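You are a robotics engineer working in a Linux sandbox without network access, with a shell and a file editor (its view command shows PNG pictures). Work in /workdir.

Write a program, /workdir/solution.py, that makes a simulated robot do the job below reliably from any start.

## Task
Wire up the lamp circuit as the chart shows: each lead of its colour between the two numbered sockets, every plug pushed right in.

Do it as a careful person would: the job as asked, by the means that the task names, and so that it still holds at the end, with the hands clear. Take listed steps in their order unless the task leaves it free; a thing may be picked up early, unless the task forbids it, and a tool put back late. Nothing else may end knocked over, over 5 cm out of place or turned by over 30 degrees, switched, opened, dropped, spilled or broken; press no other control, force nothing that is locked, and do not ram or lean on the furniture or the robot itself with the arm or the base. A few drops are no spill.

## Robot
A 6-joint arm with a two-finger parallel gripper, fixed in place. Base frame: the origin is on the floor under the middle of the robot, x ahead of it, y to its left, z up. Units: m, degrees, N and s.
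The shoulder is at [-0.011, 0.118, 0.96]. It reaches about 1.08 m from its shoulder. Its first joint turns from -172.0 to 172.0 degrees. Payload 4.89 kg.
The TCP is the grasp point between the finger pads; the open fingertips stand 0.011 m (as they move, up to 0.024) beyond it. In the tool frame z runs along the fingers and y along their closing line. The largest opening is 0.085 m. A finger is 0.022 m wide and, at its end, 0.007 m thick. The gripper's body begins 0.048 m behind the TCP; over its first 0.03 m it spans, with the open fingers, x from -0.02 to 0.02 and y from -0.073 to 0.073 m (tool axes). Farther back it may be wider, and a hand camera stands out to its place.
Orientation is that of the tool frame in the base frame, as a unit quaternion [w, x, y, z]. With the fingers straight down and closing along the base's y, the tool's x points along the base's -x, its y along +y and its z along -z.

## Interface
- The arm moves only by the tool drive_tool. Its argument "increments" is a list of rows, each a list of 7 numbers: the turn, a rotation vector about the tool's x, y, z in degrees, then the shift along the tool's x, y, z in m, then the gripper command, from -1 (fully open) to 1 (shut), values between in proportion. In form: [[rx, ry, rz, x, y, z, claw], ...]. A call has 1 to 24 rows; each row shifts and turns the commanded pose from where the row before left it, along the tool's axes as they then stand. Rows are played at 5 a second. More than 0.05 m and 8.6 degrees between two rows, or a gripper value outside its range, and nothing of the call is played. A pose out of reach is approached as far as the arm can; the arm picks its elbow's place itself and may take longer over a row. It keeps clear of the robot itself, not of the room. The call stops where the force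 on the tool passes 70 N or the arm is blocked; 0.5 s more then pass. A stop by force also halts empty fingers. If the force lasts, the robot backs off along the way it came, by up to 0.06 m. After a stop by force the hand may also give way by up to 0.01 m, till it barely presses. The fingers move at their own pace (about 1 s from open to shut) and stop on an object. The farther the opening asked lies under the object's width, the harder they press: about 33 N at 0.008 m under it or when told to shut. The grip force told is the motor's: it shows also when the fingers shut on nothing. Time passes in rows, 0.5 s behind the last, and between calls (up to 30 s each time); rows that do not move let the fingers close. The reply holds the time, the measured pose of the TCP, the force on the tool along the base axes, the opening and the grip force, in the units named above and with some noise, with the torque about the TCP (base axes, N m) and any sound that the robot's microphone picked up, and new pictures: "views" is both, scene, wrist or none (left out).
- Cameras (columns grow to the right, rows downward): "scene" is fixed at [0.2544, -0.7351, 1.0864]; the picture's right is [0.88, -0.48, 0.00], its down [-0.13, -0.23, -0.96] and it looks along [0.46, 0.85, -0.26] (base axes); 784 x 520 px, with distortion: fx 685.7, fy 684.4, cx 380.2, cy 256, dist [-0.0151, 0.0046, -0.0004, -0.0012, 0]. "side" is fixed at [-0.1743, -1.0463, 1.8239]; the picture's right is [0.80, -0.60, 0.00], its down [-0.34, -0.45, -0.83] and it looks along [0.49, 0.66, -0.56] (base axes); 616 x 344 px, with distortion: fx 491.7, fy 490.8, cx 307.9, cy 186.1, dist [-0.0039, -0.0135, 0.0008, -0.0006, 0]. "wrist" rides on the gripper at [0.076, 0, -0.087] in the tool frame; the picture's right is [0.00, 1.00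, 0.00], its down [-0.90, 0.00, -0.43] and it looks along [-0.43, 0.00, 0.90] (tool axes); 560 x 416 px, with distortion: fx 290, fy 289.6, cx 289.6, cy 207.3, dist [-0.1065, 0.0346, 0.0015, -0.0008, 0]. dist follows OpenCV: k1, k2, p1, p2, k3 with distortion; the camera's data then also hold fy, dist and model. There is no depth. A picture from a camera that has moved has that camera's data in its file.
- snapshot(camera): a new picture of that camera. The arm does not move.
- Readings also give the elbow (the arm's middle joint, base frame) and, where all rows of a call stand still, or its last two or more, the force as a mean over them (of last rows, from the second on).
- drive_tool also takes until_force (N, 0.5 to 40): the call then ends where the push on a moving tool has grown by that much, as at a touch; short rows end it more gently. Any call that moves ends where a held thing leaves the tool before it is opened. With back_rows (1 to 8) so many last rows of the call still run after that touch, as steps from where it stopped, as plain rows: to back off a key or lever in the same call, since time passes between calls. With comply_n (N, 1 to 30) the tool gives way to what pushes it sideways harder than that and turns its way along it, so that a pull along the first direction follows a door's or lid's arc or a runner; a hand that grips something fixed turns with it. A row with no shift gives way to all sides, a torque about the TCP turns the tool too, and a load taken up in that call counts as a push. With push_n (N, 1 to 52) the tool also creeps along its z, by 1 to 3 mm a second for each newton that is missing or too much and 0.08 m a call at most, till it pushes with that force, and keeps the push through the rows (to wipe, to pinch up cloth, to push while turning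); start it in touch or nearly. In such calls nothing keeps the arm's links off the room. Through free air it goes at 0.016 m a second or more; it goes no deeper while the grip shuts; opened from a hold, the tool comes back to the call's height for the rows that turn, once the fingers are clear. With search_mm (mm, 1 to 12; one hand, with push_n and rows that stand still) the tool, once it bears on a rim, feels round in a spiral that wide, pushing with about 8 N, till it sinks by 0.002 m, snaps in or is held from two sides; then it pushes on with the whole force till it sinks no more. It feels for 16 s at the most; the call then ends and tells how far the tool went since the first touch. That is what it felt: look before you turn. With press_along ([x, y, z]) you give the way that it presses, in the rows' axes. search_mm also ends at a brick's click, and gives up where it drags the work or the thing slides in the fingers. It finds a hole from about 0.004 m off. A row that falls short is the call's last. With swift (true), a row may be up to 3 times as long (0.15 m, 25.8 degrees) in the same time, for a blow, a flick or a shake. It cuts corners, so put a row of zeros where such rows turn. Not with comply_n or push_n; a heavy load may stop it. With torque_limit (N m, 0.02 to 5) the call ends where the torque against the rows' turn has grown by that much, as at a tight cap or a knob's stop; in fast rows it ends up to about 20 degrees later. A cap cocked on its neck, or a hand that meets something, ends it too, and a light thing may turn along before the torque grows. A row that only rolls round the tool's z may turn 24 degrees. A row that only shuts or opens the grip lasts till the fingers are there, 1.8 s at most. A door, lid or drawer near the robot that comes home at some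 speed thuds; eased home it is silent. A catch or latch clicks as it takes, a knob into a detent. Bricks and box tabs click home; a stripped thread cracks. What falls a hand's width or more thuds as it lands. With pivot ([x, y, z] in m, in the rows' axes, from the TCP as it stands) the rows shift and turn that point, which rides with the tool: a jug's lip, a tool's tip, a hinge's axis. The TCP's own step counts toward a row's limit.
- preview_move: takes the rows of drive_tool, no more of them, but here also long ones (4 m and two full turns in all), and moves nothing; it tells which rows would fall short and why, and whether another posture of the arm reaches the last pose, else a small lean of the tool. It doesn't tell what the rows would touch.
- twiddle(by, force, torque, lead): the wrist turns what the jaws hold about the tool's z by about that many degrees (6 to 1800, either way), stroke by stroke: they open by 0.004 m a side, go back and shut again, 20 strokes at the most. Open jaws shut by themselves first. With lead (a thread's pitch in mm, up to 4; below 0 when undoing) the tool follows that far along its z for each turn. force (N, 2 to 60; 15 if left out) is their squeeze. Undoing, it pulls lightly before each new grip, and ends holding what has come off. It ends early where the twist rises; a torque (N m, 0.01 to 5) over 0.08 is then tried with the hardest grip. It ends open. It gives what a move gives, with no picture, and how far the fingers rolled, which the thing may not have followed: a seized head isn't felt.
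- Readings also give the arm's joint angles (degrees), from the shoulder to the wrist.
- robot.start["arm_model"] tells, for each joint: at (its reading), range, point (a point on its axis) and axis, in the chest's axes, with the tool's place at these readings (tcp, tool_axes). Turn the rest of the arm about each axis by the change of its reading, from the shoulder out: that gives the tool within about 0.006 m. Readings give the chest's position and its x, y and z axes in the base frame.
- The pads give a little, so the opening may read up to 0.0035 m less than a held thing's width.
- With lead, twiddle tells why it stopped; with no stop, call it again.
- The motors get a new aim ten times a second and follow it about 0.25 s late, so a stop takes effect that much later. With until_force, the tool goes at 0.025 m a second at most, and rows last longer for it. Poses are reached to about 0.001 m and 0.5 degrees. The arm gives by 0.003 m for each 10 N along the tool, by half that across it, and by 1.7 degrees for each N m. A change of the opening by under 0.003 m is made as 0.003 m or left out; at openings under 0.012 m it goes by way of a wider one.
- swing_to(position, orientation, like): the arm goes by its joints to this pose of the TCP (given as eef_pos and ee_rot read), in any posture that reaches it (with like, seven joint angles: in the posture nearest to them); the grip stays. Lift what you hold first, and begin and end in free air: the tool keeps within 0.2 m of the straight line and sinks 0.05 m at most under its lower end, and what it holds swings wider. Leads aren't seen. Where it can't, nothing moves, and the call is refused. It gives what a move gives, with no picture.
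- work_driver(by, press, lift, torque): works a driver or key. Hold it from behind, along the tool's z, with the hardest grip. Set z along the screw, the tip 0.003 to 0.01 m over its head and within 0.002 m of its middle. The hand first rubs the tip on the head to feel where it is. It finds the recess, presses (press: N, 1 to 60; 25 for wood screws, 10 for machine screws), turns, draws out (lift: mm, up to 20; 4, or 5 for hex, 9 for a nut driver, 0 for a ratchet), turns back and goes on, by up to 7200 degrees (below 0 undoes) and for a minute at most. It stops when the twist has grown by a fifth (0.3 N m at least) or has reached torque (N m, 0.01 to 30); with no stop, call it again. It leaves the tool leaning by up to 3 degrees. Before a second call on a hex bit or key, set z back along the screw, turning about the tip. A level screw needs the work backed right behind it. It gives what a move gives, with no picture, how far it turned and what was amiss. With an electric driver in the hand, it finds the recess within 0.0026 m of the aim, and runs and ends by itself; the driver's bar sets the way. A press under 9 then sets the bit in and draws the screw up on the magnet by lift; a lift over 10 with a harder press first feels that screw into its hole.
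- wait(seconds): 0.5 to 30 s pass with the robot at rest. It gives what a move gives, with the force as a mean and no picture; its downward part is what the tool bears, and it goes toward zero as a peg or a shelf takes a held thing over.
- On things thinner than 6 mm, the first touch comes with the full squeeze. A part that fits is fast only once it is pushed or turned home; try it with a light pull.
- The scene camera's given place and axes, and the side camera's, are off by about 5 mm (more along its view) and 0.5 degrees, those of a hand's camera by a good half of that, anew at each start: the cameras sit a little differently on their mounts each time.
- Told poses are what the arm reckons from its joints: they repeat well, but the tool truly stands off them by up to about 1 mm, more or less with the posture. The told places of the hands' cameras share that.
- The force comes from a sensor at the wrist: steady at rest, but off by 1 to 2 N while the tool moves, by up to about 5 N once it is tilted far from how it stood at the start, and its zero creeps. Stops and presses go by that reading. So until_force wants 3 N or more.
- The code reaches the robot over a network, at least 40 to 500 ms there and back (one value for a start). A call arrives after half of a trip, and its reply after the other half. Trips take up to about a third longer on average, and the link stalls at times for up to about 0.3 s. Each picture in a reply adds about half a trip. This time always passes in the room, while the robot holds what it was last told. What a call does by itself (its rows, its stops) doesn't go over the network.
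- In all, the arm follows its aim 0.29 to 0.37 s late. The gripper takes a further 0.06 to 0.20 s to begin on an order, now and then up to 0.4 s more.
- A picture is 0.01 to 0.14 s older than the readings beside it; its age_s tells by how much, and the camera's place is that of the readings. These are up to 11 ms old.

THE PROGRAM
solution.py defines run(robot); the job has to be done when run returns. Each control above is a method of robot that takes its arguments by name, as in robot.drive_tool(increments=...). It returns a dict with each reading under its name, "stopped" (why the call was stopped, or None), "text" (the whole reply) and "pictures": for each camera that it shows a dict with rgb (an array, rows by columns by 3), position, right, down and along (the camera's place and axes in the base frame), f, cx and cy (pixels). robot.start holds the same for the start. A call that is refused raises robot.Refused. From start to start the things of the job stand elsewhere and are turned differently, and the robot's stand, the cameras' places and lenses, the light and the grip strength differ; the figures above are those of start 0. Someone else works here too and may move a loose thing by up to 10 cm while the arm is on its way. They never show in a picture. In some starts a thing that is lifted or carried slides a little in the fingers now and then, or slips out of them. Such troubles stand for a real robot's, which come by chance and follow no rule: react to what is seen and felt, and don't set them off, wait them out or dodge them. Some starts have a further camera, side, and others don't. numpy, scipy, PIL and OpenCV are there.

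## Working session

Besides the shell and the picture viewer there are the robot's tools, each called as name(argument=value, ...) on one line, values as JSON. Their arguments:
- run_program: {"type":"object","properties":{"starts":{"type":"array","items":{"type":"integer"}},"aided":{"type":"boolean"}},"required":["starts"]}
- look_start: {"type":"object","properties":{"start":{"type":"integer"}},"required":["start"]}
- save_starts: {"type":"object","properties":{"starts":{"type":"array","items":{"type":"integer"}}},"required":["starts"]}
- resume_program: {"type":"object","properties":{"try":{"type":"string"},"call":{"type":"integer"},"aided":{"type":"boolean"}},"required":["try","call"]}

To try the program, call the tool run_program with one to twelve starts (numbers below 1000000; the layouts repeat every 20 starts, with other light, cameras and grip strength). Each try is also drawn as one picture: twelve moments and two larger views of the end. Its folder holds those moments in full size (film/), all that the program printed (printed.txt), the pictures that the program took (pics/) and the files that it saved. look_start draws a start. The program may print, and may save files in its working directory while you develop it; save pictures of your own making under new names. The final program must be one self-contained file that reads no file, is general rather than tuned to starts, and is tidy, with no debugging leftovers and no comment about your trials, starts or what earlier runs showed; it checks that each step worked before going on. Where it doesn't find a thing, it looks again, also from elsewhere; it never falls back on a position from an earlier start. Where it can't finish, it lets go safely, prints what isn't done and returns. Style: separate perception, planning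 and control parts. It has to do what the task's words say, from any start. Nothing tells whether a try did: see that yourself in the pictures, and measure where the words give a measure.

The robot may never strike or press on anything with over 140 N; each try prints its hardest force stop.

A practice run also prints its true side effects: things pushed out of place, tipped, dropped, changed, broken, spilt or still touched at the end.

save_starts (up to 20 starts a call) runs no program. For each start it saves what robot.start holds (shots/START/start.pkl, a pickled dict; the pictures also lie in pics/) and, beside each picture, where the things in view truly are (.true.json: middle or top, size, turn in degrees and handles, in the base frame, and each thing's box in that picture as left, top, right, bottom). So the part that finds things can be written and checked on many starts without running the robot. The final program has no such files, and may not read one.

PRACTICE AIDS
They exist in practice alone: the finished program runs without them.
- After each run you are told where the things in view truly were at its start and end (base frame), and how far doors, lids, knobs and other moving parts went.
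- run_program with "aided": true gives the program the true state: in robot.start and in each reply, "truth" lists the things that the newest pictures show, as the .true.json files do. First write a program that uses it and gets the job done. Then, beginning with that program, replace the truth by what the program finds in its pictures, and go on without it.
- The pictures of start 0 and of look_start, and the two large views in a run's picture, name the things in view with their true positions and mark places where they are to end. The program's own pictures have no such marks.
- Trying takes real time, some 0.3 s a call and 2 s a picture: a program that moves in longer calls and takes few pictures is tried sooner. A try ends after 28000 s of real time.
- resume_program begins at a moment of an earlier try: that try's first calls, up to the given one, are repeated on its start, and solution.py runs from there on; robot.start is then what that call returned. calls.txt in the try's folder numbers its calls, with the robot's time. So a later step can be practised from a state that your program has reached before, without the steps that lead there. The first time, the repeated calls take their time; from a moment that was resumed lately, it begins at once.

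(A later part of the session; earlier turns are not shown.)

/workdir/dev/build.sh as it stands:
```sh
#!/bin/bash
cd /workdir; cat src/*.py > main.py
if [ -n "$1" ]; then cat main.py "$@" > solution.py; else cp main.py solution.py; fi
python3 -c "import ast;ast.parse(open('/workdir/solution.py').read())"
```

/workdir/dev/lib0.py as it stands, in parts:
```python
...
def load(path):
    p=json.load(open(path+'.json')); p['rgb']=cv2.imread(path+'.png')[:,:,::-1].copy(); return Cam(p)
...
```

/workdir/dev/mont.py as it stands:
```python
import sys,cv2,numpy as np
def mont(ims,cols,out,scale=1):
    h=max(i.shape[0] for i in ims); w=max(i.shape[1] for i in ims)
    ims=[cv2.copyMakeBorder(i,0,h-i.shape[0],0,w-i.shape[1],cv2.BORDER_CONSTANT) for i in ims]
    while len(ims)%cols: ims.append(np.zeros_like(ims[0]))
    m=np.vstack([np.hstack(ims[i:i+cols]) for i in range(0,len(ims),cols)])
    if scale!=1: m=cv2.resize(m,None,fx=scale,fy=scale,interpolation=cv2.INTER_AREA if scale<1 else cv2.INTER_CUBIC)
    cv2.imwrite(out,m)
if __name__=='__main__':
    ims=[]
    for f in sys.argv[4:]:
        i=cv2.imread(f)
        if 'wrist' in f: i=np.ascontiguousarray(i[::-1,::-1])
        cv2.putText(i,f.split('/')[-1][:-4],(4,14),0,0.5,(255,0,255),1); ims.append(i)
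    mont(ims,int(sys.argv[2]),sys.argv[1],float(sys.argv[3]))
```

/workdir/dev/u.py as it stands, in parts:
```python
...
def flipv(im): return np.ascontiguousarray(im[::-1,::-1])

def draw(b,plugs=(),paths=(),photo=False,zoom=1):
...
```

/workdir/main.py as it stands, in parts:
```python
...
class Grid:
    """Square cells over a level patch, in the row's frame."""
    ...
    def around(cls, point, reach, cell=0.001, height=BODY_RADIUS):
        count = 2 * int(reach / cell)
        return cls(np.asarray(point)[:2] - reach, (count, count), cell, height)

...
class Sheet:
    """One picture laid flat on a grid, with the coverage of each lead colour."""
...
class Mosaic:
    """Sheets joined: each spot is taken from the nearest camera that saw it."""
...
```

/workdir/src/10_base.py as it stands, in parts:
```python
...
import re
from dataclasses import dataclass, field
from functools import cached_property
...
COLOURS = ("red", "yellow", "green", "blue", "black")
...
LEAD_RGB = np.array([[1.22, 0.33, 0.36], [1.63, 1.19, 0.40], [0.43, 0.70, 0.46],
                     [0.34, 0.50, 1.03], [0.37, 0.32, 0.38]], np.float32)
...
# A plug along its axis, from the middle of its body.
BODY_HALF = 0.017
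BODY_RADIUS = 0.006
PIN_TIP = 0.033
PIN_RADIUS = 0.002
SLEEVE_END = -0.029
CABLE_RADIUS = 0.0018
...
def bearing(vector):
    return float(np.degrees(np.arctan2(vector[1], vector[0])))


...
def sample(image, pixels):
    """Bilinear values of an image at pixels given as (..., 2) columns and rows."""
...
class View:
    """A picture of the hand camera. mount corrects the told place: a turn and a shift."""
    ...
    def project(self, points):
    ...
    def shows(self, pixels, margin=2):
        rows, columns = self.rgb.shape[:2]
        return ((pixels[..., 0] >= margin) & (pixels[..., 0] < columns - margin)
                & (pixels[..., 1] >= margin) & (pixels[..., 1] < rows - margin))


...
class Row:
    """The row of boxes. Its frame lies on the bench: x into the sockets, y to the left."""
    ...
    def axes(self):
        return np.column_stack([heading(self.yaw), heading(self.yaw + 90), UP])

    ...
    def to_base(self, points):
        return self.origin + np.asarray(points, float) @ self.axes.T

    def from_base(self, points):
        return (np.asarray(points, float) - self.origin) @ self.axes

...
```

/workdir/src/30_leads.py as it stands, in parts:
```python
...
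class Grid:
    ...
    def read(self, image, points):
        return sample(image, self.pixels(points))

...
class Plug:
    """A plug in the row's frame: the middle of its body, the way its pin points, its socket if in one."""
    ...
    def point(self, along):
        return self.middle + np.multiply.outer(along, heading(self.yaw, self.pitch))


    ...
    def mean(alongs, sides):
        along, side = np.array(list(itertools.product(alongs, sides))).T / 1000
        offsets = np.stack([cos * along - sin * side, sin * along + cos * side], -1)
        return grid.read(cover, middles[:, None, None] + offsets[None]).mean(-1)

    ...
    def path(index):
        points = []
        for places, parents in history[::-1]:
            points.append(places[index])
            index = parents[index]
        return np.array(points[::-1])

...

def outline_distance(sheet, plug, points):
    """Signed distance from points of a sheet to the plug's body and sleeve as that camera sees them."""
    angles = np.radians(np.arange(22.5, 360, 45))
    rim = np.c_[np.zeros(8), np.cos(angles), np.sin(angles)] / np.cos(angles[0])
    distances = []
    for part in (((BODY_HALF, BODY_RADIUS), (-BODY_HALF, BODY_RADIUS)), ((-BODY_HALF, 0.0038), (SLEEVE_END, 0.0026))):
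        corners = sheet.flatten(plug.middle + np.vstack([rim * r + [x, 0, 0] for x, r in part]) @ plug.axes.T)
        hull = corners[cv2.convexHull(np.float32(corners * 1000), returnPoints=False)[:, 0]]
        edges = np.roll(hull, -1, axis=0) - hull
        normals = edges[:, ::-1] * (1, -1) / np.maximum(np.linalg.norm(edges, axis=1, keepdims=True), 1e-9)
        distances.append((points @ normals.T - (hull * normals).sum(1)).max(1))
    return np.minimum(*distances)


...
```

View /workdir/v/a.png

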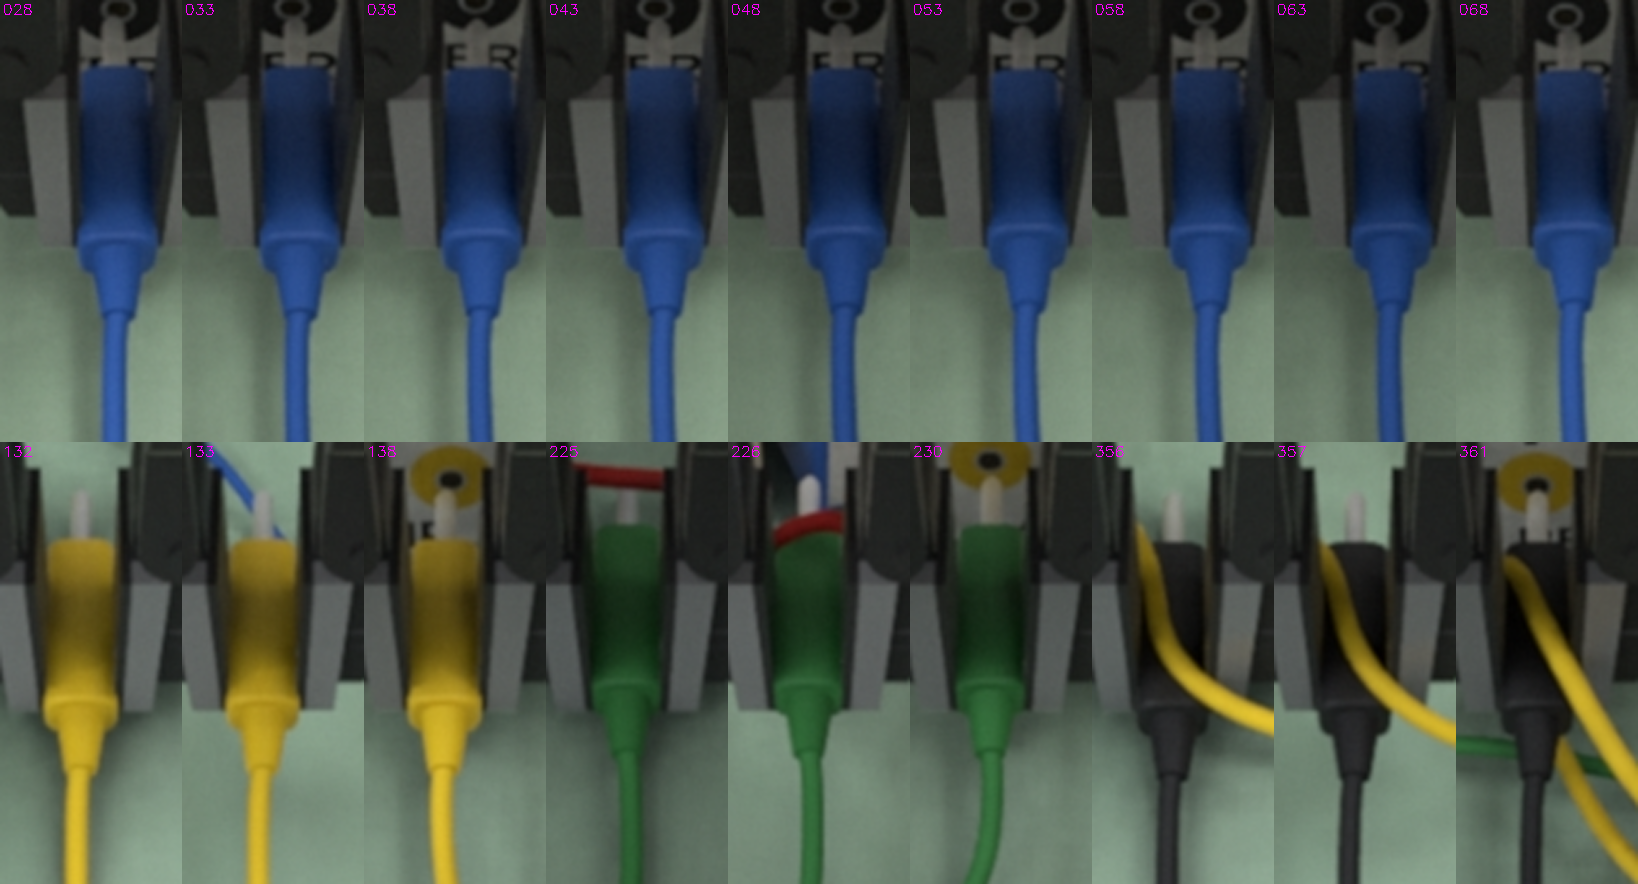

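```bash
cd /workdir && python3 - <<'EOF'
s=open('src/30_leads.py').read()
s=s[:s.index('\n\ndef outline_distance')]
open('src/30_leads.py','w').write(s)
EOF
cat > src/35_fit.py <<'EOF'


# ======================================================================== perception: one plug, closely

PIN_CONTRAST = np.array([0.5, -0.75, 0.5])


def outline(plug, eye, held):
    """Points on a plug's outline as seen from eye, their outward directions, and which lie on the pin."""
    axis = plug.axes[:, 0]
    near = eye - plug.middle
    facing = np.sign(near @ axis)
    up = near - (near @ axis) * axis
    up /= np.linalg.norm(up)
    side = np.cross(up, axis)
    marks = []
    for sign in (1, -1):
        edges = [(t, SLEEVE_RADIUS + (t - SLEEVE_END) * SLEEVE_TAPER, False) for t in (-0.023, -0.025, -0.027)]
        edges += [(t, PIN_RADIUS, True) for t in (0.025, 0.027, 0.029)]
        edges += [] if held else [(t, BODY_RADIUS, False) for t in np.linspace(-0.015, 0.015, 11)]
        marks += [(t * axis + sign * radius * side, sign * side, pin) for t, radius, pin in edges]
    for end, angles in ((1, (-50, -35, -20, 20, 35, 50)), (-1, (-60, -52, -44, 44, 52, 60))):
        for angle in np.radians(angles):
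            spoke = np.sin(angle) * side - end * facing * np.cos(angle) * up
            marks.append((end * BODY_HALF * axis + BODY_RADIUS * spoke, end * axis, False))
    ray = plug.point(PIN_TIP) - eye
    ahead = axis - (axis @ ray) * ray / (ray @ ray)
    for angle in np.radians([-20, 0, 20]):
        spoke = np.cos(angle) * ahead / np.linalg.norm(ahead) + np.sin(angle) * side
        marks.append(((PIN_TIP - PIN_RADIUS) * axis + PIN_RADIUS * spoke, spoke, True))
    points, outward, pin = map(np.array, zip(*marks))
    return plug.middle + points, outward, pin


def find_edges(view, row, plug, reach, held):
    """Where the picture has an edge near each outline point: pixels, normals and weights."""
    points, outward, pin = outline(plug, row.from_base(view.position), held)
    pixels = view.project(row.to_base(points))
    normals = view.project(row.to_base(points + 0.001 * outward)) - pixels
    normals /= np.linalg.norm(normals, axis=1, keepdims=True)
    contrast = LEAD_RGB[COLOURS.index(plug.colour)] - 1
    contrast = contrast - 0.6 * contrast.mean()
    contrasts = np.where(pin[:, None], PIN_CONTRAST, contrast / np.linalg.norm(contrast))
    steps = np.arange(-reach - 1, reach + 1.01, 0.25)
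    lines = (pixels[:, None, None] + steps[None, :, None, None] * normals[:, None, None]
             + np.array([-0.7, 0, 0.7])[None, None, :, None] * (normals[:, ::-1] * (1, -1))[:, None, None])
    profiles = (sample(view.rgb, lines).mean(2) / view.tint * contrasts[:, None]).sum(-1)
    drops = -ndimage.gaussian_filter1d(profiles, 2.5, axis=1, order=1, mode="nearest") * 4
    best = np.argmax(drops * np.exp(-0.5 * (steps / (1.5 * reach)) ** 2), axis=1)
    strength = drops[np.arange(len(best)), best]
    bumps = np.maximum(drops - 0.6 * strength[:, None], 0) * (np.abs(steps - steps[best, None]) < 2)
    offsets = (bumps * steps).sum(1) / np.maximum(bumps.sum(1), 1e-9)
    weights = np.clip(strength / np.where(pin, 0.04, 0.05) - 0.3, 0, 1) * (np.abs(offsets) < reach) * view.shows(pixels)
    return pixels + offsets[:, None] * normals, normals, weights * np.where(pin, 0.6, 1)


def fit_plug(views, row, plug, spread, held=False, reaches=(5, 2.5, 2)):
    """Refine a plug's pose from its edges. Gives the plug and the share of its outline that agrees.

    spread tells how far off the guess may be: along, sideways, up, yaw, pitch.
    """
    def posed(values):
        shift = values[:5] * spread
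        return replace(plug, middle=plug.middle + plug.axes @ shift[:3], yaw=plug.yaw + shift[3],
                       pitch=plug.pitch + shift[4])

    def misses(values, edges):
        trial, parts = posed(values), []
        for view, (pixels, normals, _) in zip(views, edges):
            points = outline(trial, row.from_base(view.position), held)[0]
            parts.append(((pixels - view.project(row.to_base(points))) * normals).sum(1) - 0.3 * values[5])
        return np.concatenate(parts)

    values = np.zeros(6)
    for reach in reaches:
        edges = [find_edges(view, row, posed(values), reach, held) for view in views]
        weights = np.concatenate([edge[2] for edge in edges])
        values = least_squares(lambda v: np.r_[weights * misses(v, edges) / (0.2 * reach), v], values,
                               loss="cauchy", f_scale=1.5, max_nfev=12).x
    agreeing = (weights > 0.2) & (np.abs(misses(values, edges)) < 1)
    fit_plug.last = (misses(values, edges), weights, values)
    return posed(values), float(agreeing.mean())
EOF
sed -i 's/^from dataclasses import dataclass, field/from dataclasses import dataclass, field, replace/; s/^SLEEVE_END = -0.029/SLEEVE_END = -0.029\nSLEEVE_RADIUS = 0.0026\nSLEEVE_TAPER = 0.1/' src/10_base.py; dev/build.sh
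cat >> dev/u.py <<'EOF'

import os
def unplain(v):
    if isinstance(v,tuple) and v and isinstance(v[0],str) and v[0]=='Row': return M.Row(*v[1:])
    if isinstance(v,tuple) and v and isinstance(v[0],str) and v[0]=='Plug': return M.Plug(*v[1:])
    if isinstance(v,dict): return {k:unplain(x) for k,x in v.items()}
    if isinstance(v,list): return [unplain(x) for x in v]
    return v
class Run:
    def __init__(s,name):
        s.dir=d=f'/workdir/runs/{name}/'
        P=pickle.load(open(d+'pics.pkl','rb')); files=[f for f in sorted(glob.glob(d+'pics/*_wrist.png')) if not f.endswith('000_wrist.png')]
        s.file={p[0]:f for p,f in zip(P,files)}; s.reply={p[0]:p[1] for p in P}; s.meta={p[0]:p[2]['wrist'] for p in P}
        s.states=sorted(int(f[-8:-4]) for f in glob.glob(d+'state_*.pkl'))
        st,h=s.state(s.states[0]); s.row=st['row']; s.mount=h['mount']
        s.log=open(d+('log.txt' if os.path.exists(d+'log.txt') else 'printed.txt')).read().split('\n')
    def state(s,n):
        k=max(x for x in s.states if x<=n); st,h=pickle.load(open(s.dir+f'state_{k:04d}.pkl','rb')); return unplain(st),h
    def view(s,n):
        p=dict(s.meta[n]); p['rgb']=cv2.imread(s.file[n])[:,:,::-1].copy(); return M.View(p,s.mount)
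    def pose(s,n):
        r=s.reply[n]; w,x,y,z=r['ee_rot']; return s.row.from_base(r['eef_pos']), s.row.axes.T@M.Rotation.from_quat([x,y,z,w]).as_matrix()
def nums(l): return [float(x) for x in re.findall(r'-?\d+\.?\d*(?:e-?\d+)?',l)]
EOF
cat > dev/f1.py <<'EOF'
from u import *
np.set_printoptions(precision=1)
res={}; hres={}; out={}
for name in ['008_start0','008_start3','008_start4']:
    R=Run(name); seen=set()
    for i,l in enumerate(R.log):
        if ' leads' in l and "('" in l: col=l.split("('")[-1].split("'")[0]
        if ' fit ' in l:
            f=nums(l); n=int(f[0]); p=M.Plug(col,np.array([f[1],f[2],6])/1000,f[4])
            g=R.log[i+1]
            if 'grip True' not in g: continue
            q,ok=M.fit_plug([R.view(n-1),R.view(n)],R.row,p,(0.003,0.003,0.003,6,8)); m,w,v=M.fit_plug.last
            res.setdefault(col,[]).append(np.where(w>0.2,m,np.nan).reshape(2,-1))
            q0,_=M.fit_plug([R.view(n-1),R.view(n)],R.row,p,(0.003,0.003,1e-5,6,1e-3))
            k=int(nums(g)[0]); at,A=R.pose(k); at2,A2=R.pose(k+1)
            off=A.T@(q0.middle-at); off[1]=0
            h=M.Plug(col,at2+A2@off,M.bearing(-A2[:,0]),np.degrees(np.arcsin(A2@A.T@q0.axes[:,0])[2]))
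            h2,ok2=M.fit_plug([R.view(k+1)],R.row,h,(0.001,0.001,0.001,1.5,4),held=True); m2,w2,v2=M.fit_plug.last
            hres.setdefault(col,[]).append(np.where(w2>0.2,m2,np.nan))
            print(name[-1],n,col[:3],'z%.1f p%.1f ok%.2f sw%.1f'%(q.middle[2]*1e3,q.pitch,ok,v[5]*.3),'| hand',(h2.middle-h.middle)@h.axes*1e3,'y%.1f p%.1f ok%.2f sw%.1f'%(h2.yaw-h.yaw,h2.pitch-h.pitch,ok2,v2[5]*.3),'tip',(h2.point(0.033)-h.point(0.033))@h.axes*1e3)
import warnings; warnings.simplefilter('ignore')
for c in res:
    a=np.nanmedian(np.concatenate(res[c]),0); print(c,'sleeve',a[:3],'pin',a[3:6],'body',a[6:17:5],'front',a[34:40],'rear',a[40:46],'tip',a[46:])
for c in hres:
    a=np.nanmedian(hres[c],0); print(c,'H sleeve',a[:3],a[6:9],'pin',a[3:6],'front',a[12:18],'rear',a[18:24],'tip',a[24:])
EOF
time python3 dev/f1.py
```

```text
0 11 red z6.9 p1.6 ok0.86 sw0.1 | hand [-0.6  0.3  0.2] y-0.2 p5.8 ok0.85 sw-0.4 tip [-0.8  0.2  3.5]
0 53 blu z6.4 p2.3 ok0.89 sw0.3 | hand [-0.2  0.7 -0.1] y0.3 p7.7 ok0.67 sw-0.5 tip [-0.5  0.9  4.3]
0 79 blu z6.7 p3.0 ok0.90 sw0.3 | hand [-0.2  0.4  0.7] y-0.3 p5.0 ok0.81 sw-0.4 tip [-0.4  0.2  3.6]
0 101 yel z6.5 p1.7 ok0.89 sw0.3 | hand [-0.4  0.5  0.4] y0.3 p4.9 ok0.85 sw-0.4 tip [-0.5  0.7  3.2]
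0 130 yel z6.4 p2.3 ok0.86 sw0.3 | hand [-0.4  0.5  0.3] y-0.2 p5.5 ok0.70 sw-0.5 tip [-0.5  0.4  3.4]
0 166 gre z7.9 p5.3 ok0.64 sw-0.1 | hand [2.  0.3 0.1] y-2.3 p-0.2 ok0.41 sw-0.2 tip [ 1.9 -1.  -0. ]
0 220 red z7.7 p0.7 ok0.94 sw0.1 | hand [-0.5  0.4 -0.1] y-0.2 p5.4 ok0.70 sw-0.4 tip [-0.6  0.3  3. ]
0 242 red z7.5 p0.6 ok0.92 sw0.2 | hand [ 0.1  0.6 -0.3] y0.0 p9.5 ok0.85 sw-0.5 tip [-0.4  0.6  5.1]
0 262 yel z5.7 p0.6 ok0.76 sw0.4 | hand [-1.4  0.5  1.1] y0.1 p4.0 ok0.89 sw-0.5 tip [-1.4  0.6  3.4]
0 285 yel z5.2 p0.5 ok0.77 sw0.4 | hand [-0.4  0.6  0.1] y0.0 p3.7 ok0.85 sw-0.2 tip [-0.5  0.7  2.2]
0 305 bla z7.2 p2.8 ok0.74 sw0.1 | hand [-0.6  0.3  0.1] y0.0 p5.8 ok0.63 sw-0.4 tip [-0.8  0.3  3.5]
0 344 bla z8.0 p3.8 ok0.71 sw0.1 | hand [-0.8  0.3  1.3] y-0.1 p7.6 ok0.85 sw-0.5 tip [-1.1  0.2  5.7]
3 11 red z7.5 p2.6 ok0.85 sw0.1 | hand [-0.9  0.8  0.6] y-0.1 p4.1 ok0.85 sw-0.1 tip [-0.9  0.8  2.9]
3 44 red z6.3 p2.5 ok0.73 sw0.3 | hand [ 0.   0.9 -0.3] y0.4 p9.8 ok0.70 sw-0.2 tip [-0.5  1.2  5.3]
3 72 blu z6.6 p2.6 ok0.92 sw0.3 | hand [-0.1  0.9 -0.1] y0.7 p7.8 ok0.74 sw-0.4 tip [-0.4  1.3  4.4]
3 156 yel z7.1 p1.1 ok0.86 sw0.5 | hand [-0.2  0.7 -0.4] y0.1 p9.0 ok0.78 sw-0.5 tip [-0.6  0.7  4.8]
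4 11 blu z7.6 p1.9 ok0.90 sw0.2 | hand [ 0.   0.4 -0.1] y-0.1 p6.8 ok0.67 sw-0.4 tip [-0.2  0.4  3.8]
4 49 blu z7.6 p1.7 ok0.92 sw0.2 | hand [-0.3  0.7  0.7] y0.2 p4.2 ok0.85 sw-0.3 tip [-0.4  0.8  3.1]
4 87 blu z7.2 p2.1 ok0.91 sw0.3 | hand [-0.7  0.6  0.5] y0.4 p3.7 ok0.85 sw-0.4 tip [-0.8  0.9  2.6]
4 121 blu z8.6 p0.1 ok0.73 sw0.2 | hand [ 2.3  0.4 -0. ] y-0.2 p2.6 ok0.70 sw-1.1 tip [2.2 0.2 1.5]
4 150 red z6.3 p1.7 ok0.87 sw0.3 | hand [-0.3  0.9  0.3] y0.4 p4.6 ok0.85 sw-0.6 tip [-0.4  1.1  3. ]
4 183 red z6.4 p2.6 ok0.87 sw0.3 | hand [0.7 0.8 3.6] y0.5 p-0.9 ok0.78 sw-0.8 tip [0.7 1.1 3.1]
4 352 red z6.9 p1.2 ok0.91 sw0.2 | hand [-0.2  0.3  0.2] y0.3 p4.8 ok0.78 sw-0.3 tip [-0.4  0.5  2.9]
4 374 red z7.4 p1.2 ok0.90 sw0.3 | hand [0.2 0.8 0. ] y0.9 p2.7 ok0.22 sw-1.6 tip [0.1 1.3 1.6]
4 394 bla z7.3 p3.1 ok0.86 sw0.1 | hand [-0.4  0.4  0.4] y0.2 p4.2 ok0.85 sw-0.5 tip [-0.5  0.6  2.8]
4 432 bla z7.0 p1.6 ok0.90 sw0.2 | hand [-0.   0.6  0.3] y0.2 p5.4 ok0.74 sw-0.4 tip [-0.2  0.7  3.4]
red sleeve [-0.3 -0.6 -1.1] pin [-0.8 -0.9 -0.9] body [0.4 0.2 0.1] front [ 0.1 -0.2 -0.6 -0.5 -0.2  0. ] rear [-0.6 -0.5 -0.1  0.  -0.2 -0.2] tip [0.5 0.8 0.2]
blue sleeve [-0.1 -0.2 -0.9] pin [-0.9 -0.9 -0.9] body [0.3 0.1 0.3] front [ 0.1 -0.1 -0.6 -0.4 -0.1 -0.1] rear [-0.3 -0.2  0.2  0.1 -0.2 -0.4] tip [0.2 0.7 0.3]
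yellow sleeve [-0.3 -0.5 -1. ] pin [-1.  -1.1 -1.1] body [0.3 0.3 0.1] front [ 0.2 -0.1 -0.4 -0.4 -0.1  0. ] rear [-0.3 -0.3 -0.1  0.  -0.1 -0.2] tip [0.1 0.6 0.1]
green sleeve [ 0.2  0.1 -0.7] pin [0.4 0.6 0.3] body [ 0.5 -0.2 -0.1] front [ nan  1.5 -0.5 -0.2 -0.8 -0.3] rear [-0.6 -0.2  0.2 -0.2 -0.1 -0.1] tip [nan nan nan]
black sleeve [-0.  -0.3 -0.8] pin [-0.9 -1.1 -1.1] body [0.5 0.7 0.1] front [ 0.1  0.  -0.2 -0.4 -0.3 -0.1] rear [-0.4 -0.1  0.2  0.  -0.2 -0.4] tip [0.1 0.8 0.1]
red H sleeve [ 0.  -0.3 -1.2] [ 0.  -0.3 -1. ] pin [-0.2  0.3  0.1] front [ 1.   0.3 -0.4 -0.2  0.6  1.4] rear [ 0.1  0.1 -0.  -0.1  0.1  0.1] tip [-0.9 -1.  -1. ]
blue H sleeve [ 0.1 -0.2 -1. ] [ 0.1 -0.3 -1.4] pin [-0.  -0.3 -0.1] front [ 1.   0.2 -0.4 -0.4  0.2  1.1] rear [ 0.2  0.1 -0.  -0.1  0.   0.1] tip [-0.6 -0.6 -0.7]
yellow H sleeve [-0.  -0.2 -1.1] [-0.  -0.2 -1.2] pin [ 0.  -0.   0.1] front [ 1.2  0.3 -0.3 -0.3  0.4  1.2] rear [ 0.2  0.1  0.1 -0.1  0.   0.2] tip [-0.8 -0.8 -0.8]
green H sleeve [-1.2  0.1  1.6] [nan nan nan] pin [ 0.5 -0.1 -0.4] front [ nan  nan  nan  nan -1.5 -0.1] rear [ 1.6  0.3 -0.6 -0.6 -0.1  0.8] tip [nan nan 0.3]
black H sleeve [ 0.  -0.3 -1.1] [ 0.1 -0.2 -1.2] pin [-0.5 -0.4 -0.3] front [ 1.2  0.4 -0.4 -0.3  0.4  1.3] rear [ 0.2  0.1 -0.  -0.   0.1  0.1] tip [-1.1 -1.1 -1.1]
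real	0m10.822s
user	0m10.517s
sys	0m0.357s
```

```bash
cd /workdir && python3 - <<'EOF'
import sys; sys.path[:0]=['dev']
from u import *
R=Run('008_start0'); ims=[]
def crop(n,pt,h=60,z=4):
    v=R.view(n); c=v.project(R.row.to_base(pt)).astype(int)
    im=cv2.getRectSubPix(np.uint8(v.rgb[:,:,::-1]),(2*h-20,2*h),(float(c[0]),float(c[1])))
    return cv2.resize(flipv(im),None,fx=z,fy=z,interpolation=cv2.INTER_CUBIC)
ims=[crop(101,[-0.2014,-0.2142,0.006]),crop(130,[-0.1378,-0.1124,0.006]),crop(204,[-0.1116,0.1933,0.006])]
at,A=R.pose(106); ims.append(crop(106,at+[0.003,0,-0.02]))
mont(ims,4,'v/a.png')
EOF
```

```text
(no output)
```

View /workdir/v/a.png

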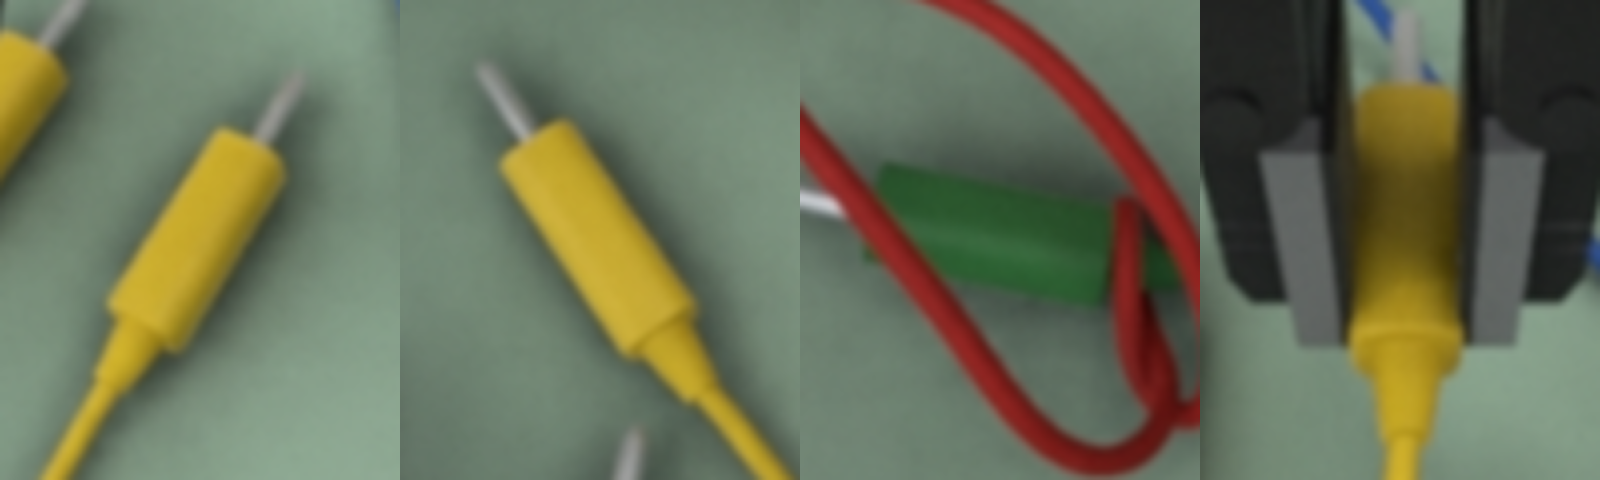

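```bash
cd /workdir && cat > src/35_fit.py <<'EOF'


# ======================================================================== perception: one plug, closely

PIN_CONTRAST = np.array([0.5, -0.75, 0.5])
SHAPE = dict(n=3.2, front=17.0, rear=17.0, r=6.0, s0=3.4, s1=2.7, pin=1.6, tip=33.0)


def rim(directions):
    """Points on the body's section, a square with round corners, in given directions from its axis."""
    return directions * SHAPE['r'] / 1000 / ((np.abs(directions) ** SHAPE['n']).sum(-1, keepdims=True)) ** (1 / SHAPE['n'])


def outline(eye, held):
    """A plug's outline as seen from eye, all in its own frame: points, outward directions, which are the pin's."""
    axis = np.array([1.0, 0.0, 0.0])
    up = eye * (0, 1, 1) / np.hypot(*eye[1:])
    side = np.cross(up, axis)
    marks = []
    for out in (side, -side):
        marks += [(t * axis + r * out, out, False) for t, r in zip((-0.021, -0.023, -0.025), np.linspace(SHAPE['s0'], SHAPE['s1'], 3) / 1000)]
        marks += [(t * axis + SHAPE['pin'] / 1000 * out, out, True) for t in (0.025, 0.027, 0.029)]
        if not held:
            fan = rim(out + np.outer(np.linspace(-1, 1, 21), up))
            marks += [(t * axis + fan[np.argmax(fan @ out)], out, False) for t in np.linspace(-0.014, 0.014, 11)]
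    for end, angles in ((1, (-45, -35, -20, 20, 35, 45)), (-1, (-56, -50, -44, 44, 50, 56))):
        for angle in np.radians(angles):
            spoke = np.sin(angle) * side - end * np.sign(eye[0] - end * BODY_HALF) * np.cos(angle) * up
            marks.append((end * SHAPE['front' if end > 0 else 'rear'] / 1000 * axis + rim(spoke), end * axis, False))
    ray = PIN_TIP * axis - eye
    ahead = axis - ray[0] * ray / (ray @ ray)
    ahead /= np.linalg.norm(ahead)
    marks += [((SHAPE['tip'] / 1000 - PIN_RADIUS) * axis + PIN_RADIUS * ahead + t * side, ahead, True) for t in (-0.0004, 0, 0.0004)]
    return map(np.array, zip(*marks))


def find_edges(view, row, plug, reach, held):
    """Edges of the picture near a plug's outline: the outline's points, edge pixels, normals and weights."""
    points, outward, pin = outline((row.from_base(view.position) - plug.middle) @ plug.axes, held)
    pixels = view.project(row.to_base(plug.middle + points @ plug.axes.T))
    normals = view.project(row.to_base(plug.middle + (points + 0.001 * outward) @ plug.axes.T)) - pixels
    normals /= np.linalg.norm(normals, axis=1, keepdims=True)
    contrast = LEAD_RGB[COLOURS.index(plug.colour)] - 1
    contrast = contrast - 0.6 * contrast.mean()
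    contrasts = np.where(pin[:, None], PIN_CONTRAST, contrast / np.linalg.norm(contrast))
    steps = np.arange(-reach - 1, reach + 1.01, 0.25)
    lines = (pixels[:, None, None] + steps[None, :, None, None] * normals[:, None, None]
             + np.array([-0.7, 0, 0.7])[None, None, :, None] * (normals[:, ::-1] * (1, -1))[:, None, None])
    profiles = (sample(view.rgb, lines).mean(2) / view.tint * contrasts[:, None]).sum(-1)
    drops = -ndimage.gaussian_filter1d(profiles, 2.5, axis=1, order=1, mode="nearest") * 4
    best = np.argmax(drops * np.exp(-0.5 * (steps / (1.5 * reach)) ** 2), axis=1)
    strength = drops[np.arange(len(best)), best]
    bumps = np.maximum(drops - 0.6 * strength[:, None], 0) * (np.abs(steps - steps[best, None]) < 2)
    offsets = (bumps * steps).sum(1) / np.maximum(bumps.sum(1), 1e-9)
    weights = np.clip(strength / np.where(pin, 0.04, 0.05) - 0.3, 0, 1) * (np.abs(offsets) < reach) * view.shows(pixels)
    return points, pixels + offsets[:, None] * normals, normals, weights * np.where(pin, 0.6, 1)


def fit_plug(views, row, plug, spread, held=False, reaches=(5, 2.5, 2)):
    """Refine a plug's pose from its edges. Gives the plug and the share of its outline that agrees.

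    spread tells how far off the guess may be: along, sideways, up, yaw, pitch.
    """
    def posed(values):
        shift = values[:5] * spread
        return replace(plug, middle=plug.middle + plug.axes @ shift[:3], yaw=plug.yaw + shift[3],
                       pitch=plug.pitch + shift[4])

    def misses(values, edges):
        trial = posed(values)
        return np.concatenate([
            ((pixels - view.project(row.to_base(trial.middle + points @ trial.axes.T))) * normals).sum(1)
            for view, (points, pixels, normals, _) in zip(views, edges)]) - 0.1 * values[5]

    values = np.zeros(6)
    for reach in reaches:
        edges = [find_edges(view, row, posed(values), reach, held) for view in views]
        weights = np.concatenate([edge[3] for edge in edges])
        values = least_squares(lambda v: np.r_[weights * misses(v, edges) / (0.2 * reach), v], values,
                               loss="cauchy", f_scale=1.5, max_nfev=12).x
    agreeing = (weights > 0.2) & (np.abs(misses(values, edges)) < 1)
    fit_plug.last = (misses(values, edges), weights, values, edges)
    return posed(values), float(agreeing.mean())
EOF
dev/build.sh; cat > dev/f2.py <<'EOF'
from u import *
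from scipy.optimize import least_squares
from dataclasses import replace
np.set_printoptions(precision=2)
cases=[]
for name in ['008_start0','008_start3','008_start4']:
    R=Run(name)
    for i,l in enumerate(R.log):
        if ' leads' in l and "('" in l: col=l.split("('")[-1].split("'")[0]
        if ' fit ' in l and 'grip True' in R.log[i+1]:
            f=nums(l); n=int(f[0]); k=int(nums(R.log[i+1])[0])
            if (name[-1],n) in (('0',166),('4',121),('4',183),('4',374),('0',305),('0',344),('3',44)): continue
            cases.append((R,n,k,M.Plug(col,np.array([f[1],f[2],6])/1000,f[4]),[R.view(n-1),R.view(n)],R.view(k+1)))
keys=list(M.SHAPE)
def gather():
    data=[]
    for R,n,k,p,vs,vh in cases:
        q,ok=M.fit_plug(vs,R.row,p,(0.003,0.003,0.0007,6,1e-3)); e=M.fit_plug.last[3]
        data.append((R,vs,q,e,False))
        at,A=R.pose(k); at2,A2=R.pose(k+1); off=A.T@(np.r_[q.middle[:2],0.006]-at); off[1]=0
        h=M.Plug(p.colour,at2+A2@off,M.bearing(-A2[:,0]),np.degrees(np.arcsin(A2@A.T@q.axes[:,0])[2]))
        h2,ok=M.fit_plug([vh],R.row,h,(0.001,0.001,0.0003,1.5,1e-3),held=True); data.append((R,[vh],h2,M.fit_plug.last[3],True))
    return data
for it in range(4):
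    data=gather()
    def res(x):
        M.SHAPE.update(zip(keys,x)); out=[]
        for R,vs,q,es,held in data:
            r=[];J=[]
            for v,(_,pix,nor,w) in zip(vs,es):
                pts=list(M.outline((R.row.from_base(v.position)-q.middle)@q.axes,held))[0]
                P=lambda d: ((pix-v.project(R.row.to_base(q.middle+(pts+d)@q.axes.T)))*nor).sum(1)*w
                r0=P(0); r.append(r0); J.append((P(np.array([1e-4,0,0]))-r0))
            r=np.concatenate(r);J=np.concatenate(J); out.append(r-J*(J@r)/(J@J))
        return np.r_[np.concatenate(out),(x[1]-x[2])*100]
    x=least_squares(res,[M.SHAPE[k] for k in keys],loss='soft_l1',f_scale=0.3,max_nfev=5,diff_step=1e-3).x; r=res(x); print(dict(zip(keys,x.round(2))),np.median(np.abs(r[r!=0])))
for R,n,k,p,vs,vh in cases:
    q,ok=M.fit_plug(vs,R.row,p,(0.003,0.003,0.003,6,8)); q0,_=M.fit_plug(vs,R.row,p,(0.003,0.003,1e-5,6,1e-3))
    at,A=R.pose(k); at2,A2=R.pose(k+1); off=A.T@(q0.middle-at); off[1]=0
    h=M.Plug(p.colour,at2+A2@off,M.bearing(-A2[:,0]),np.degrees(np.arcsin(A2@A.T@q0.axes[:,0])[2]))
    h2,ok2=M.fit_plug([vh],R.row,h,(0.001,0.001,0.001,1.5,4),held=True)
    print(R.dir[-2],n,p.colour[:3],'z%.1f p%.1f ok%.2f'%(q.middle[2]*1e3,q.pitch,ok),'| hand',((h2.middle-h.middle)@h.axes*1e3).round(1),'y%.1f p%.1f ok%.2f'%(h2.yaw-h.yaw,h2.pitch-h.pitch,ok2),'tip',((h2.point(0.033)-h.point(0.033))@h.axes*1e3).round(1))
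EOF
time python3 dev/f2.py | sed 's/np.float64//g'
```

```text
{'n': (3.51), 'front': (16.84), 'rear': (16.84), 'r': (6.06), 's0': (3.53), 's1': (2.89), 'pin': (1.65), 'tip': (34.19)} 0.14078514167453857
{'n': (3.47), 'front': (16.8), 'rear': (16.8), 'r': (6.07), 's0': (3.53), 's1': (2.89), 'pin': (1.65), 'tip': (34.35)} 0.1379394834217328
{'n': (3.45), 'front': (16.79), 'rear': (16.79), 'r': (6.07), 's0': (3.53), 's1': (2.89), 'pin': (1.65), 'tip': (34.34)} 0.1376722959394066
{'n': (3.45), 'front': (16.79), 'rear': (16.79), 'r': (6.07), 's0': (3.53), 's1': (2.89), 'pin': (1.65), 'tip': (34.34)} 0.13794100372078252
0 11 red z6.9 p0.7 ok1.00 | hand [-0.1  0.3 -0.1] y-0.0 p0.4 ok1.00 tip [-0.1  0.3  0.2]
0 53 blu z6.3 p0.5 ok0.99 | hand [0.1 0.7 0. ] y0.5 p0.4 ok0.78 tip [0.1 1.  0.2]
0 79 blu z6.2 p0.4 ok1.00 | hand [0.4 0.4 0.3] y-0.2 p0.4 ok1.00 tip [0.4 0.3 0.6]
0 101 yel z6.1 p0.4 ok0.97 | hand [ 0.2  0.5 -0. ] y0.3 p0.4 ok1.00 tip [0.2 0.6 0.2]
0 130 yel z5.8 p-0.0 ok1.00 | hand [ 0.2  0.5 -0. ] y0.0 p0.5 ok0.89 tip [0.2 0.5 0.3]
0 220 red z7.5 p0.4 ok0.98 | hand [ 0.2  0.4 -0.5] y-0.1 p1.2 ok0.81 tip [0.2 0.4 0.2]
0 242 red z7.0 p0.6 ok0.97 | hand [ 0.2  0.6 -0.1] y0.2 p1.0 ok0.89 tip [0.2 0.7 0.5]
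0 262 yel z6.0 p-0.1 ok1.00 | hand [-0.5  0.6  0.3] y0.4 p0.3 ok1.00 tip [-0.5  0.8  0.5]
0 285 yel z6.1 p-0.1 ok0.96 | hand [ 0.2  0.6 -0.2] y0.0 p0.1 ok1.00 tip [ 0.2  0.6 -0.1]
3 11 red z6.9 p0.5 ok1.00 | hand [-0.5  0.8  0.5] y-0.0 p0.4 ok1.00 tip [-0.5  0.8  0.7]
3 72 blu z6.2 p0.7 ok1.00 | hand [-0.2  0.8  0.4] y0.5 p0.4 ok0.81 tip [-0.2  1.1  0.7]
3 156 yel z6.6 p0.5 ok1.00 | hand [-0.2  0.7  0. ] y0.3 p1.5 ok0.81 tip [-0.2  0.9  0.9]
4 11 blu z7.2 p0.6 ok1.00 | hand [0.2 0.6 0.2] y-0.2 p0.2 ok0.70 tip [0.2 0.5 0.3]
4 49 blu z7.2 p1.0 ok1.00 | hand [0.2 0.8 0.5] y0.1 p0.3 ok1.00 tip [0.2 0.8 0.6]
4 87 blu z6.9 p1.1 ok0.99 | hand [ 0.   0.7 -0.1] y0.4 p0.1 ok1.00 tip [0.  0.9 0. ]
4 150 red z6.1 p0.6 ok0.98 | hand [ 0.4  0.9 -0.1] y0.2 p-0.0 ok1.00 tip [ 0.4  1.  -0.1]
4 352 red z6.7 p0.6 ok1.00 | hand [0.2 0.4 0. ] y0.1 p0.1 ok0.96 tip [0.2 0.4 0.1]
4 394 bla z7.1 p1.2 ok1.00 | hand [ 0.5  0.4 -0.4] y0.1 p0.6 ok1.00 tip [0.5 0.5 0. ]
4 432 bla z6.7 p0.7 ok0.97 | hand [0.4 0.6 0.2] y0.1 p0.6 ok1.00 tip [0.4 0.7 0.5]
real	0m10.842s
user	0m11.935s
sys	0m0.275s
```

```bash
cd /workdir && python3 - <<'EOF'
s=open('src/35_fit.py').read()
s=s.replace("SHAPE = dict(n=3.2, front=17.0, rear=17.0, r=6.0, s0=3.4, s1=2.7, pin=1.6, tip=33.0)\n","")
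s=s.replace("directions * SHAPE['r'] / 1000 / ((np.abs(directions) ** SHAPE['n']).sum(-1, keepdims=True)) ** (1 / SHAPE['n'])","directions * BODY_RADIUS / np.linalg.norm(directions, 3.5, axis=-1, keepdims=True)")
s=s.replace("for t, r in zip((-0.021, -0.023, -0.025), np.linspace(SHAPE['s0'], SHAPE['s1'], 3) / 1000)]","for t, r in SLEEVE_SECTIONS]")
s=s.replace("SHAPE['pin'] / 1000 * out","0.8 * PIN_RADIUS * out")
s=s.replace("end * SHAPE['front' if end > 0 else 'rear'] / 1000 * axis","end * BODY_HALF * axis")
s=s.replace("(SHAPE['tip'] / 1000 - PIN_RADIUS)","(PIN_TIP - PIN_RADIUS)")
s=s.replace("    fit_plug.last = (misses(values, edges), weights, values, edges)\n","")
open('src/35_fit.py','w').write(s)
s=open('src/10_base.py').read()
s=s.replace("SLEEVE_RADIUS = 0.0026\nSLEEVE_TAPER = 0.1\n","SLEEVE_SECTIONS = ((-0.021, 0.0035), (-0.023, 0.0032), (-0.025, 0.0029))\n").replace("BODY_HALF = 0.017","BODY_HALF = 0.0168").replace("PIN_TIP = 0.033","PIN_TIP = 0.0343").replace("SLEEVE_END = -0.029","SLEEVE_END = -0.028")
open('src/10_base.py','w').write(s)
EOF
dev/build.sh; cat > dev/f3.py <<'EOF'
from u import *
ims=[[],[],[]]
for name,n in [('008_start0',150),('008_start0',204),('008_start0',305),('008_start0',344),('008_start3',44),('008_start3',194),('008_start4',221),('008_start4',470)]:
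    R=Run(name); l=[l for l in R.log if l.startswith(f'{n:4d} fit')][0]; f=nums(l)
    g=M.Grid.around(np.array(f[1:3])/1000,0.05,height=0.002)
    sh=[M.Sheet(R.view(k),R.row,g,0.085) for k in (n-1,n)]
    ims[0].append(draw(M.Mosaic(sh[:1]),photo=True,zoom=2))
    for k in (0,1): ims[k+1].append(draw(M.Mosaic(sh[k:k+1]),zoom=2))
mont(sum(ims,[]),8,'v/a.png')
EOF
python3 dev/f3.py
```

```text
(no output)
```

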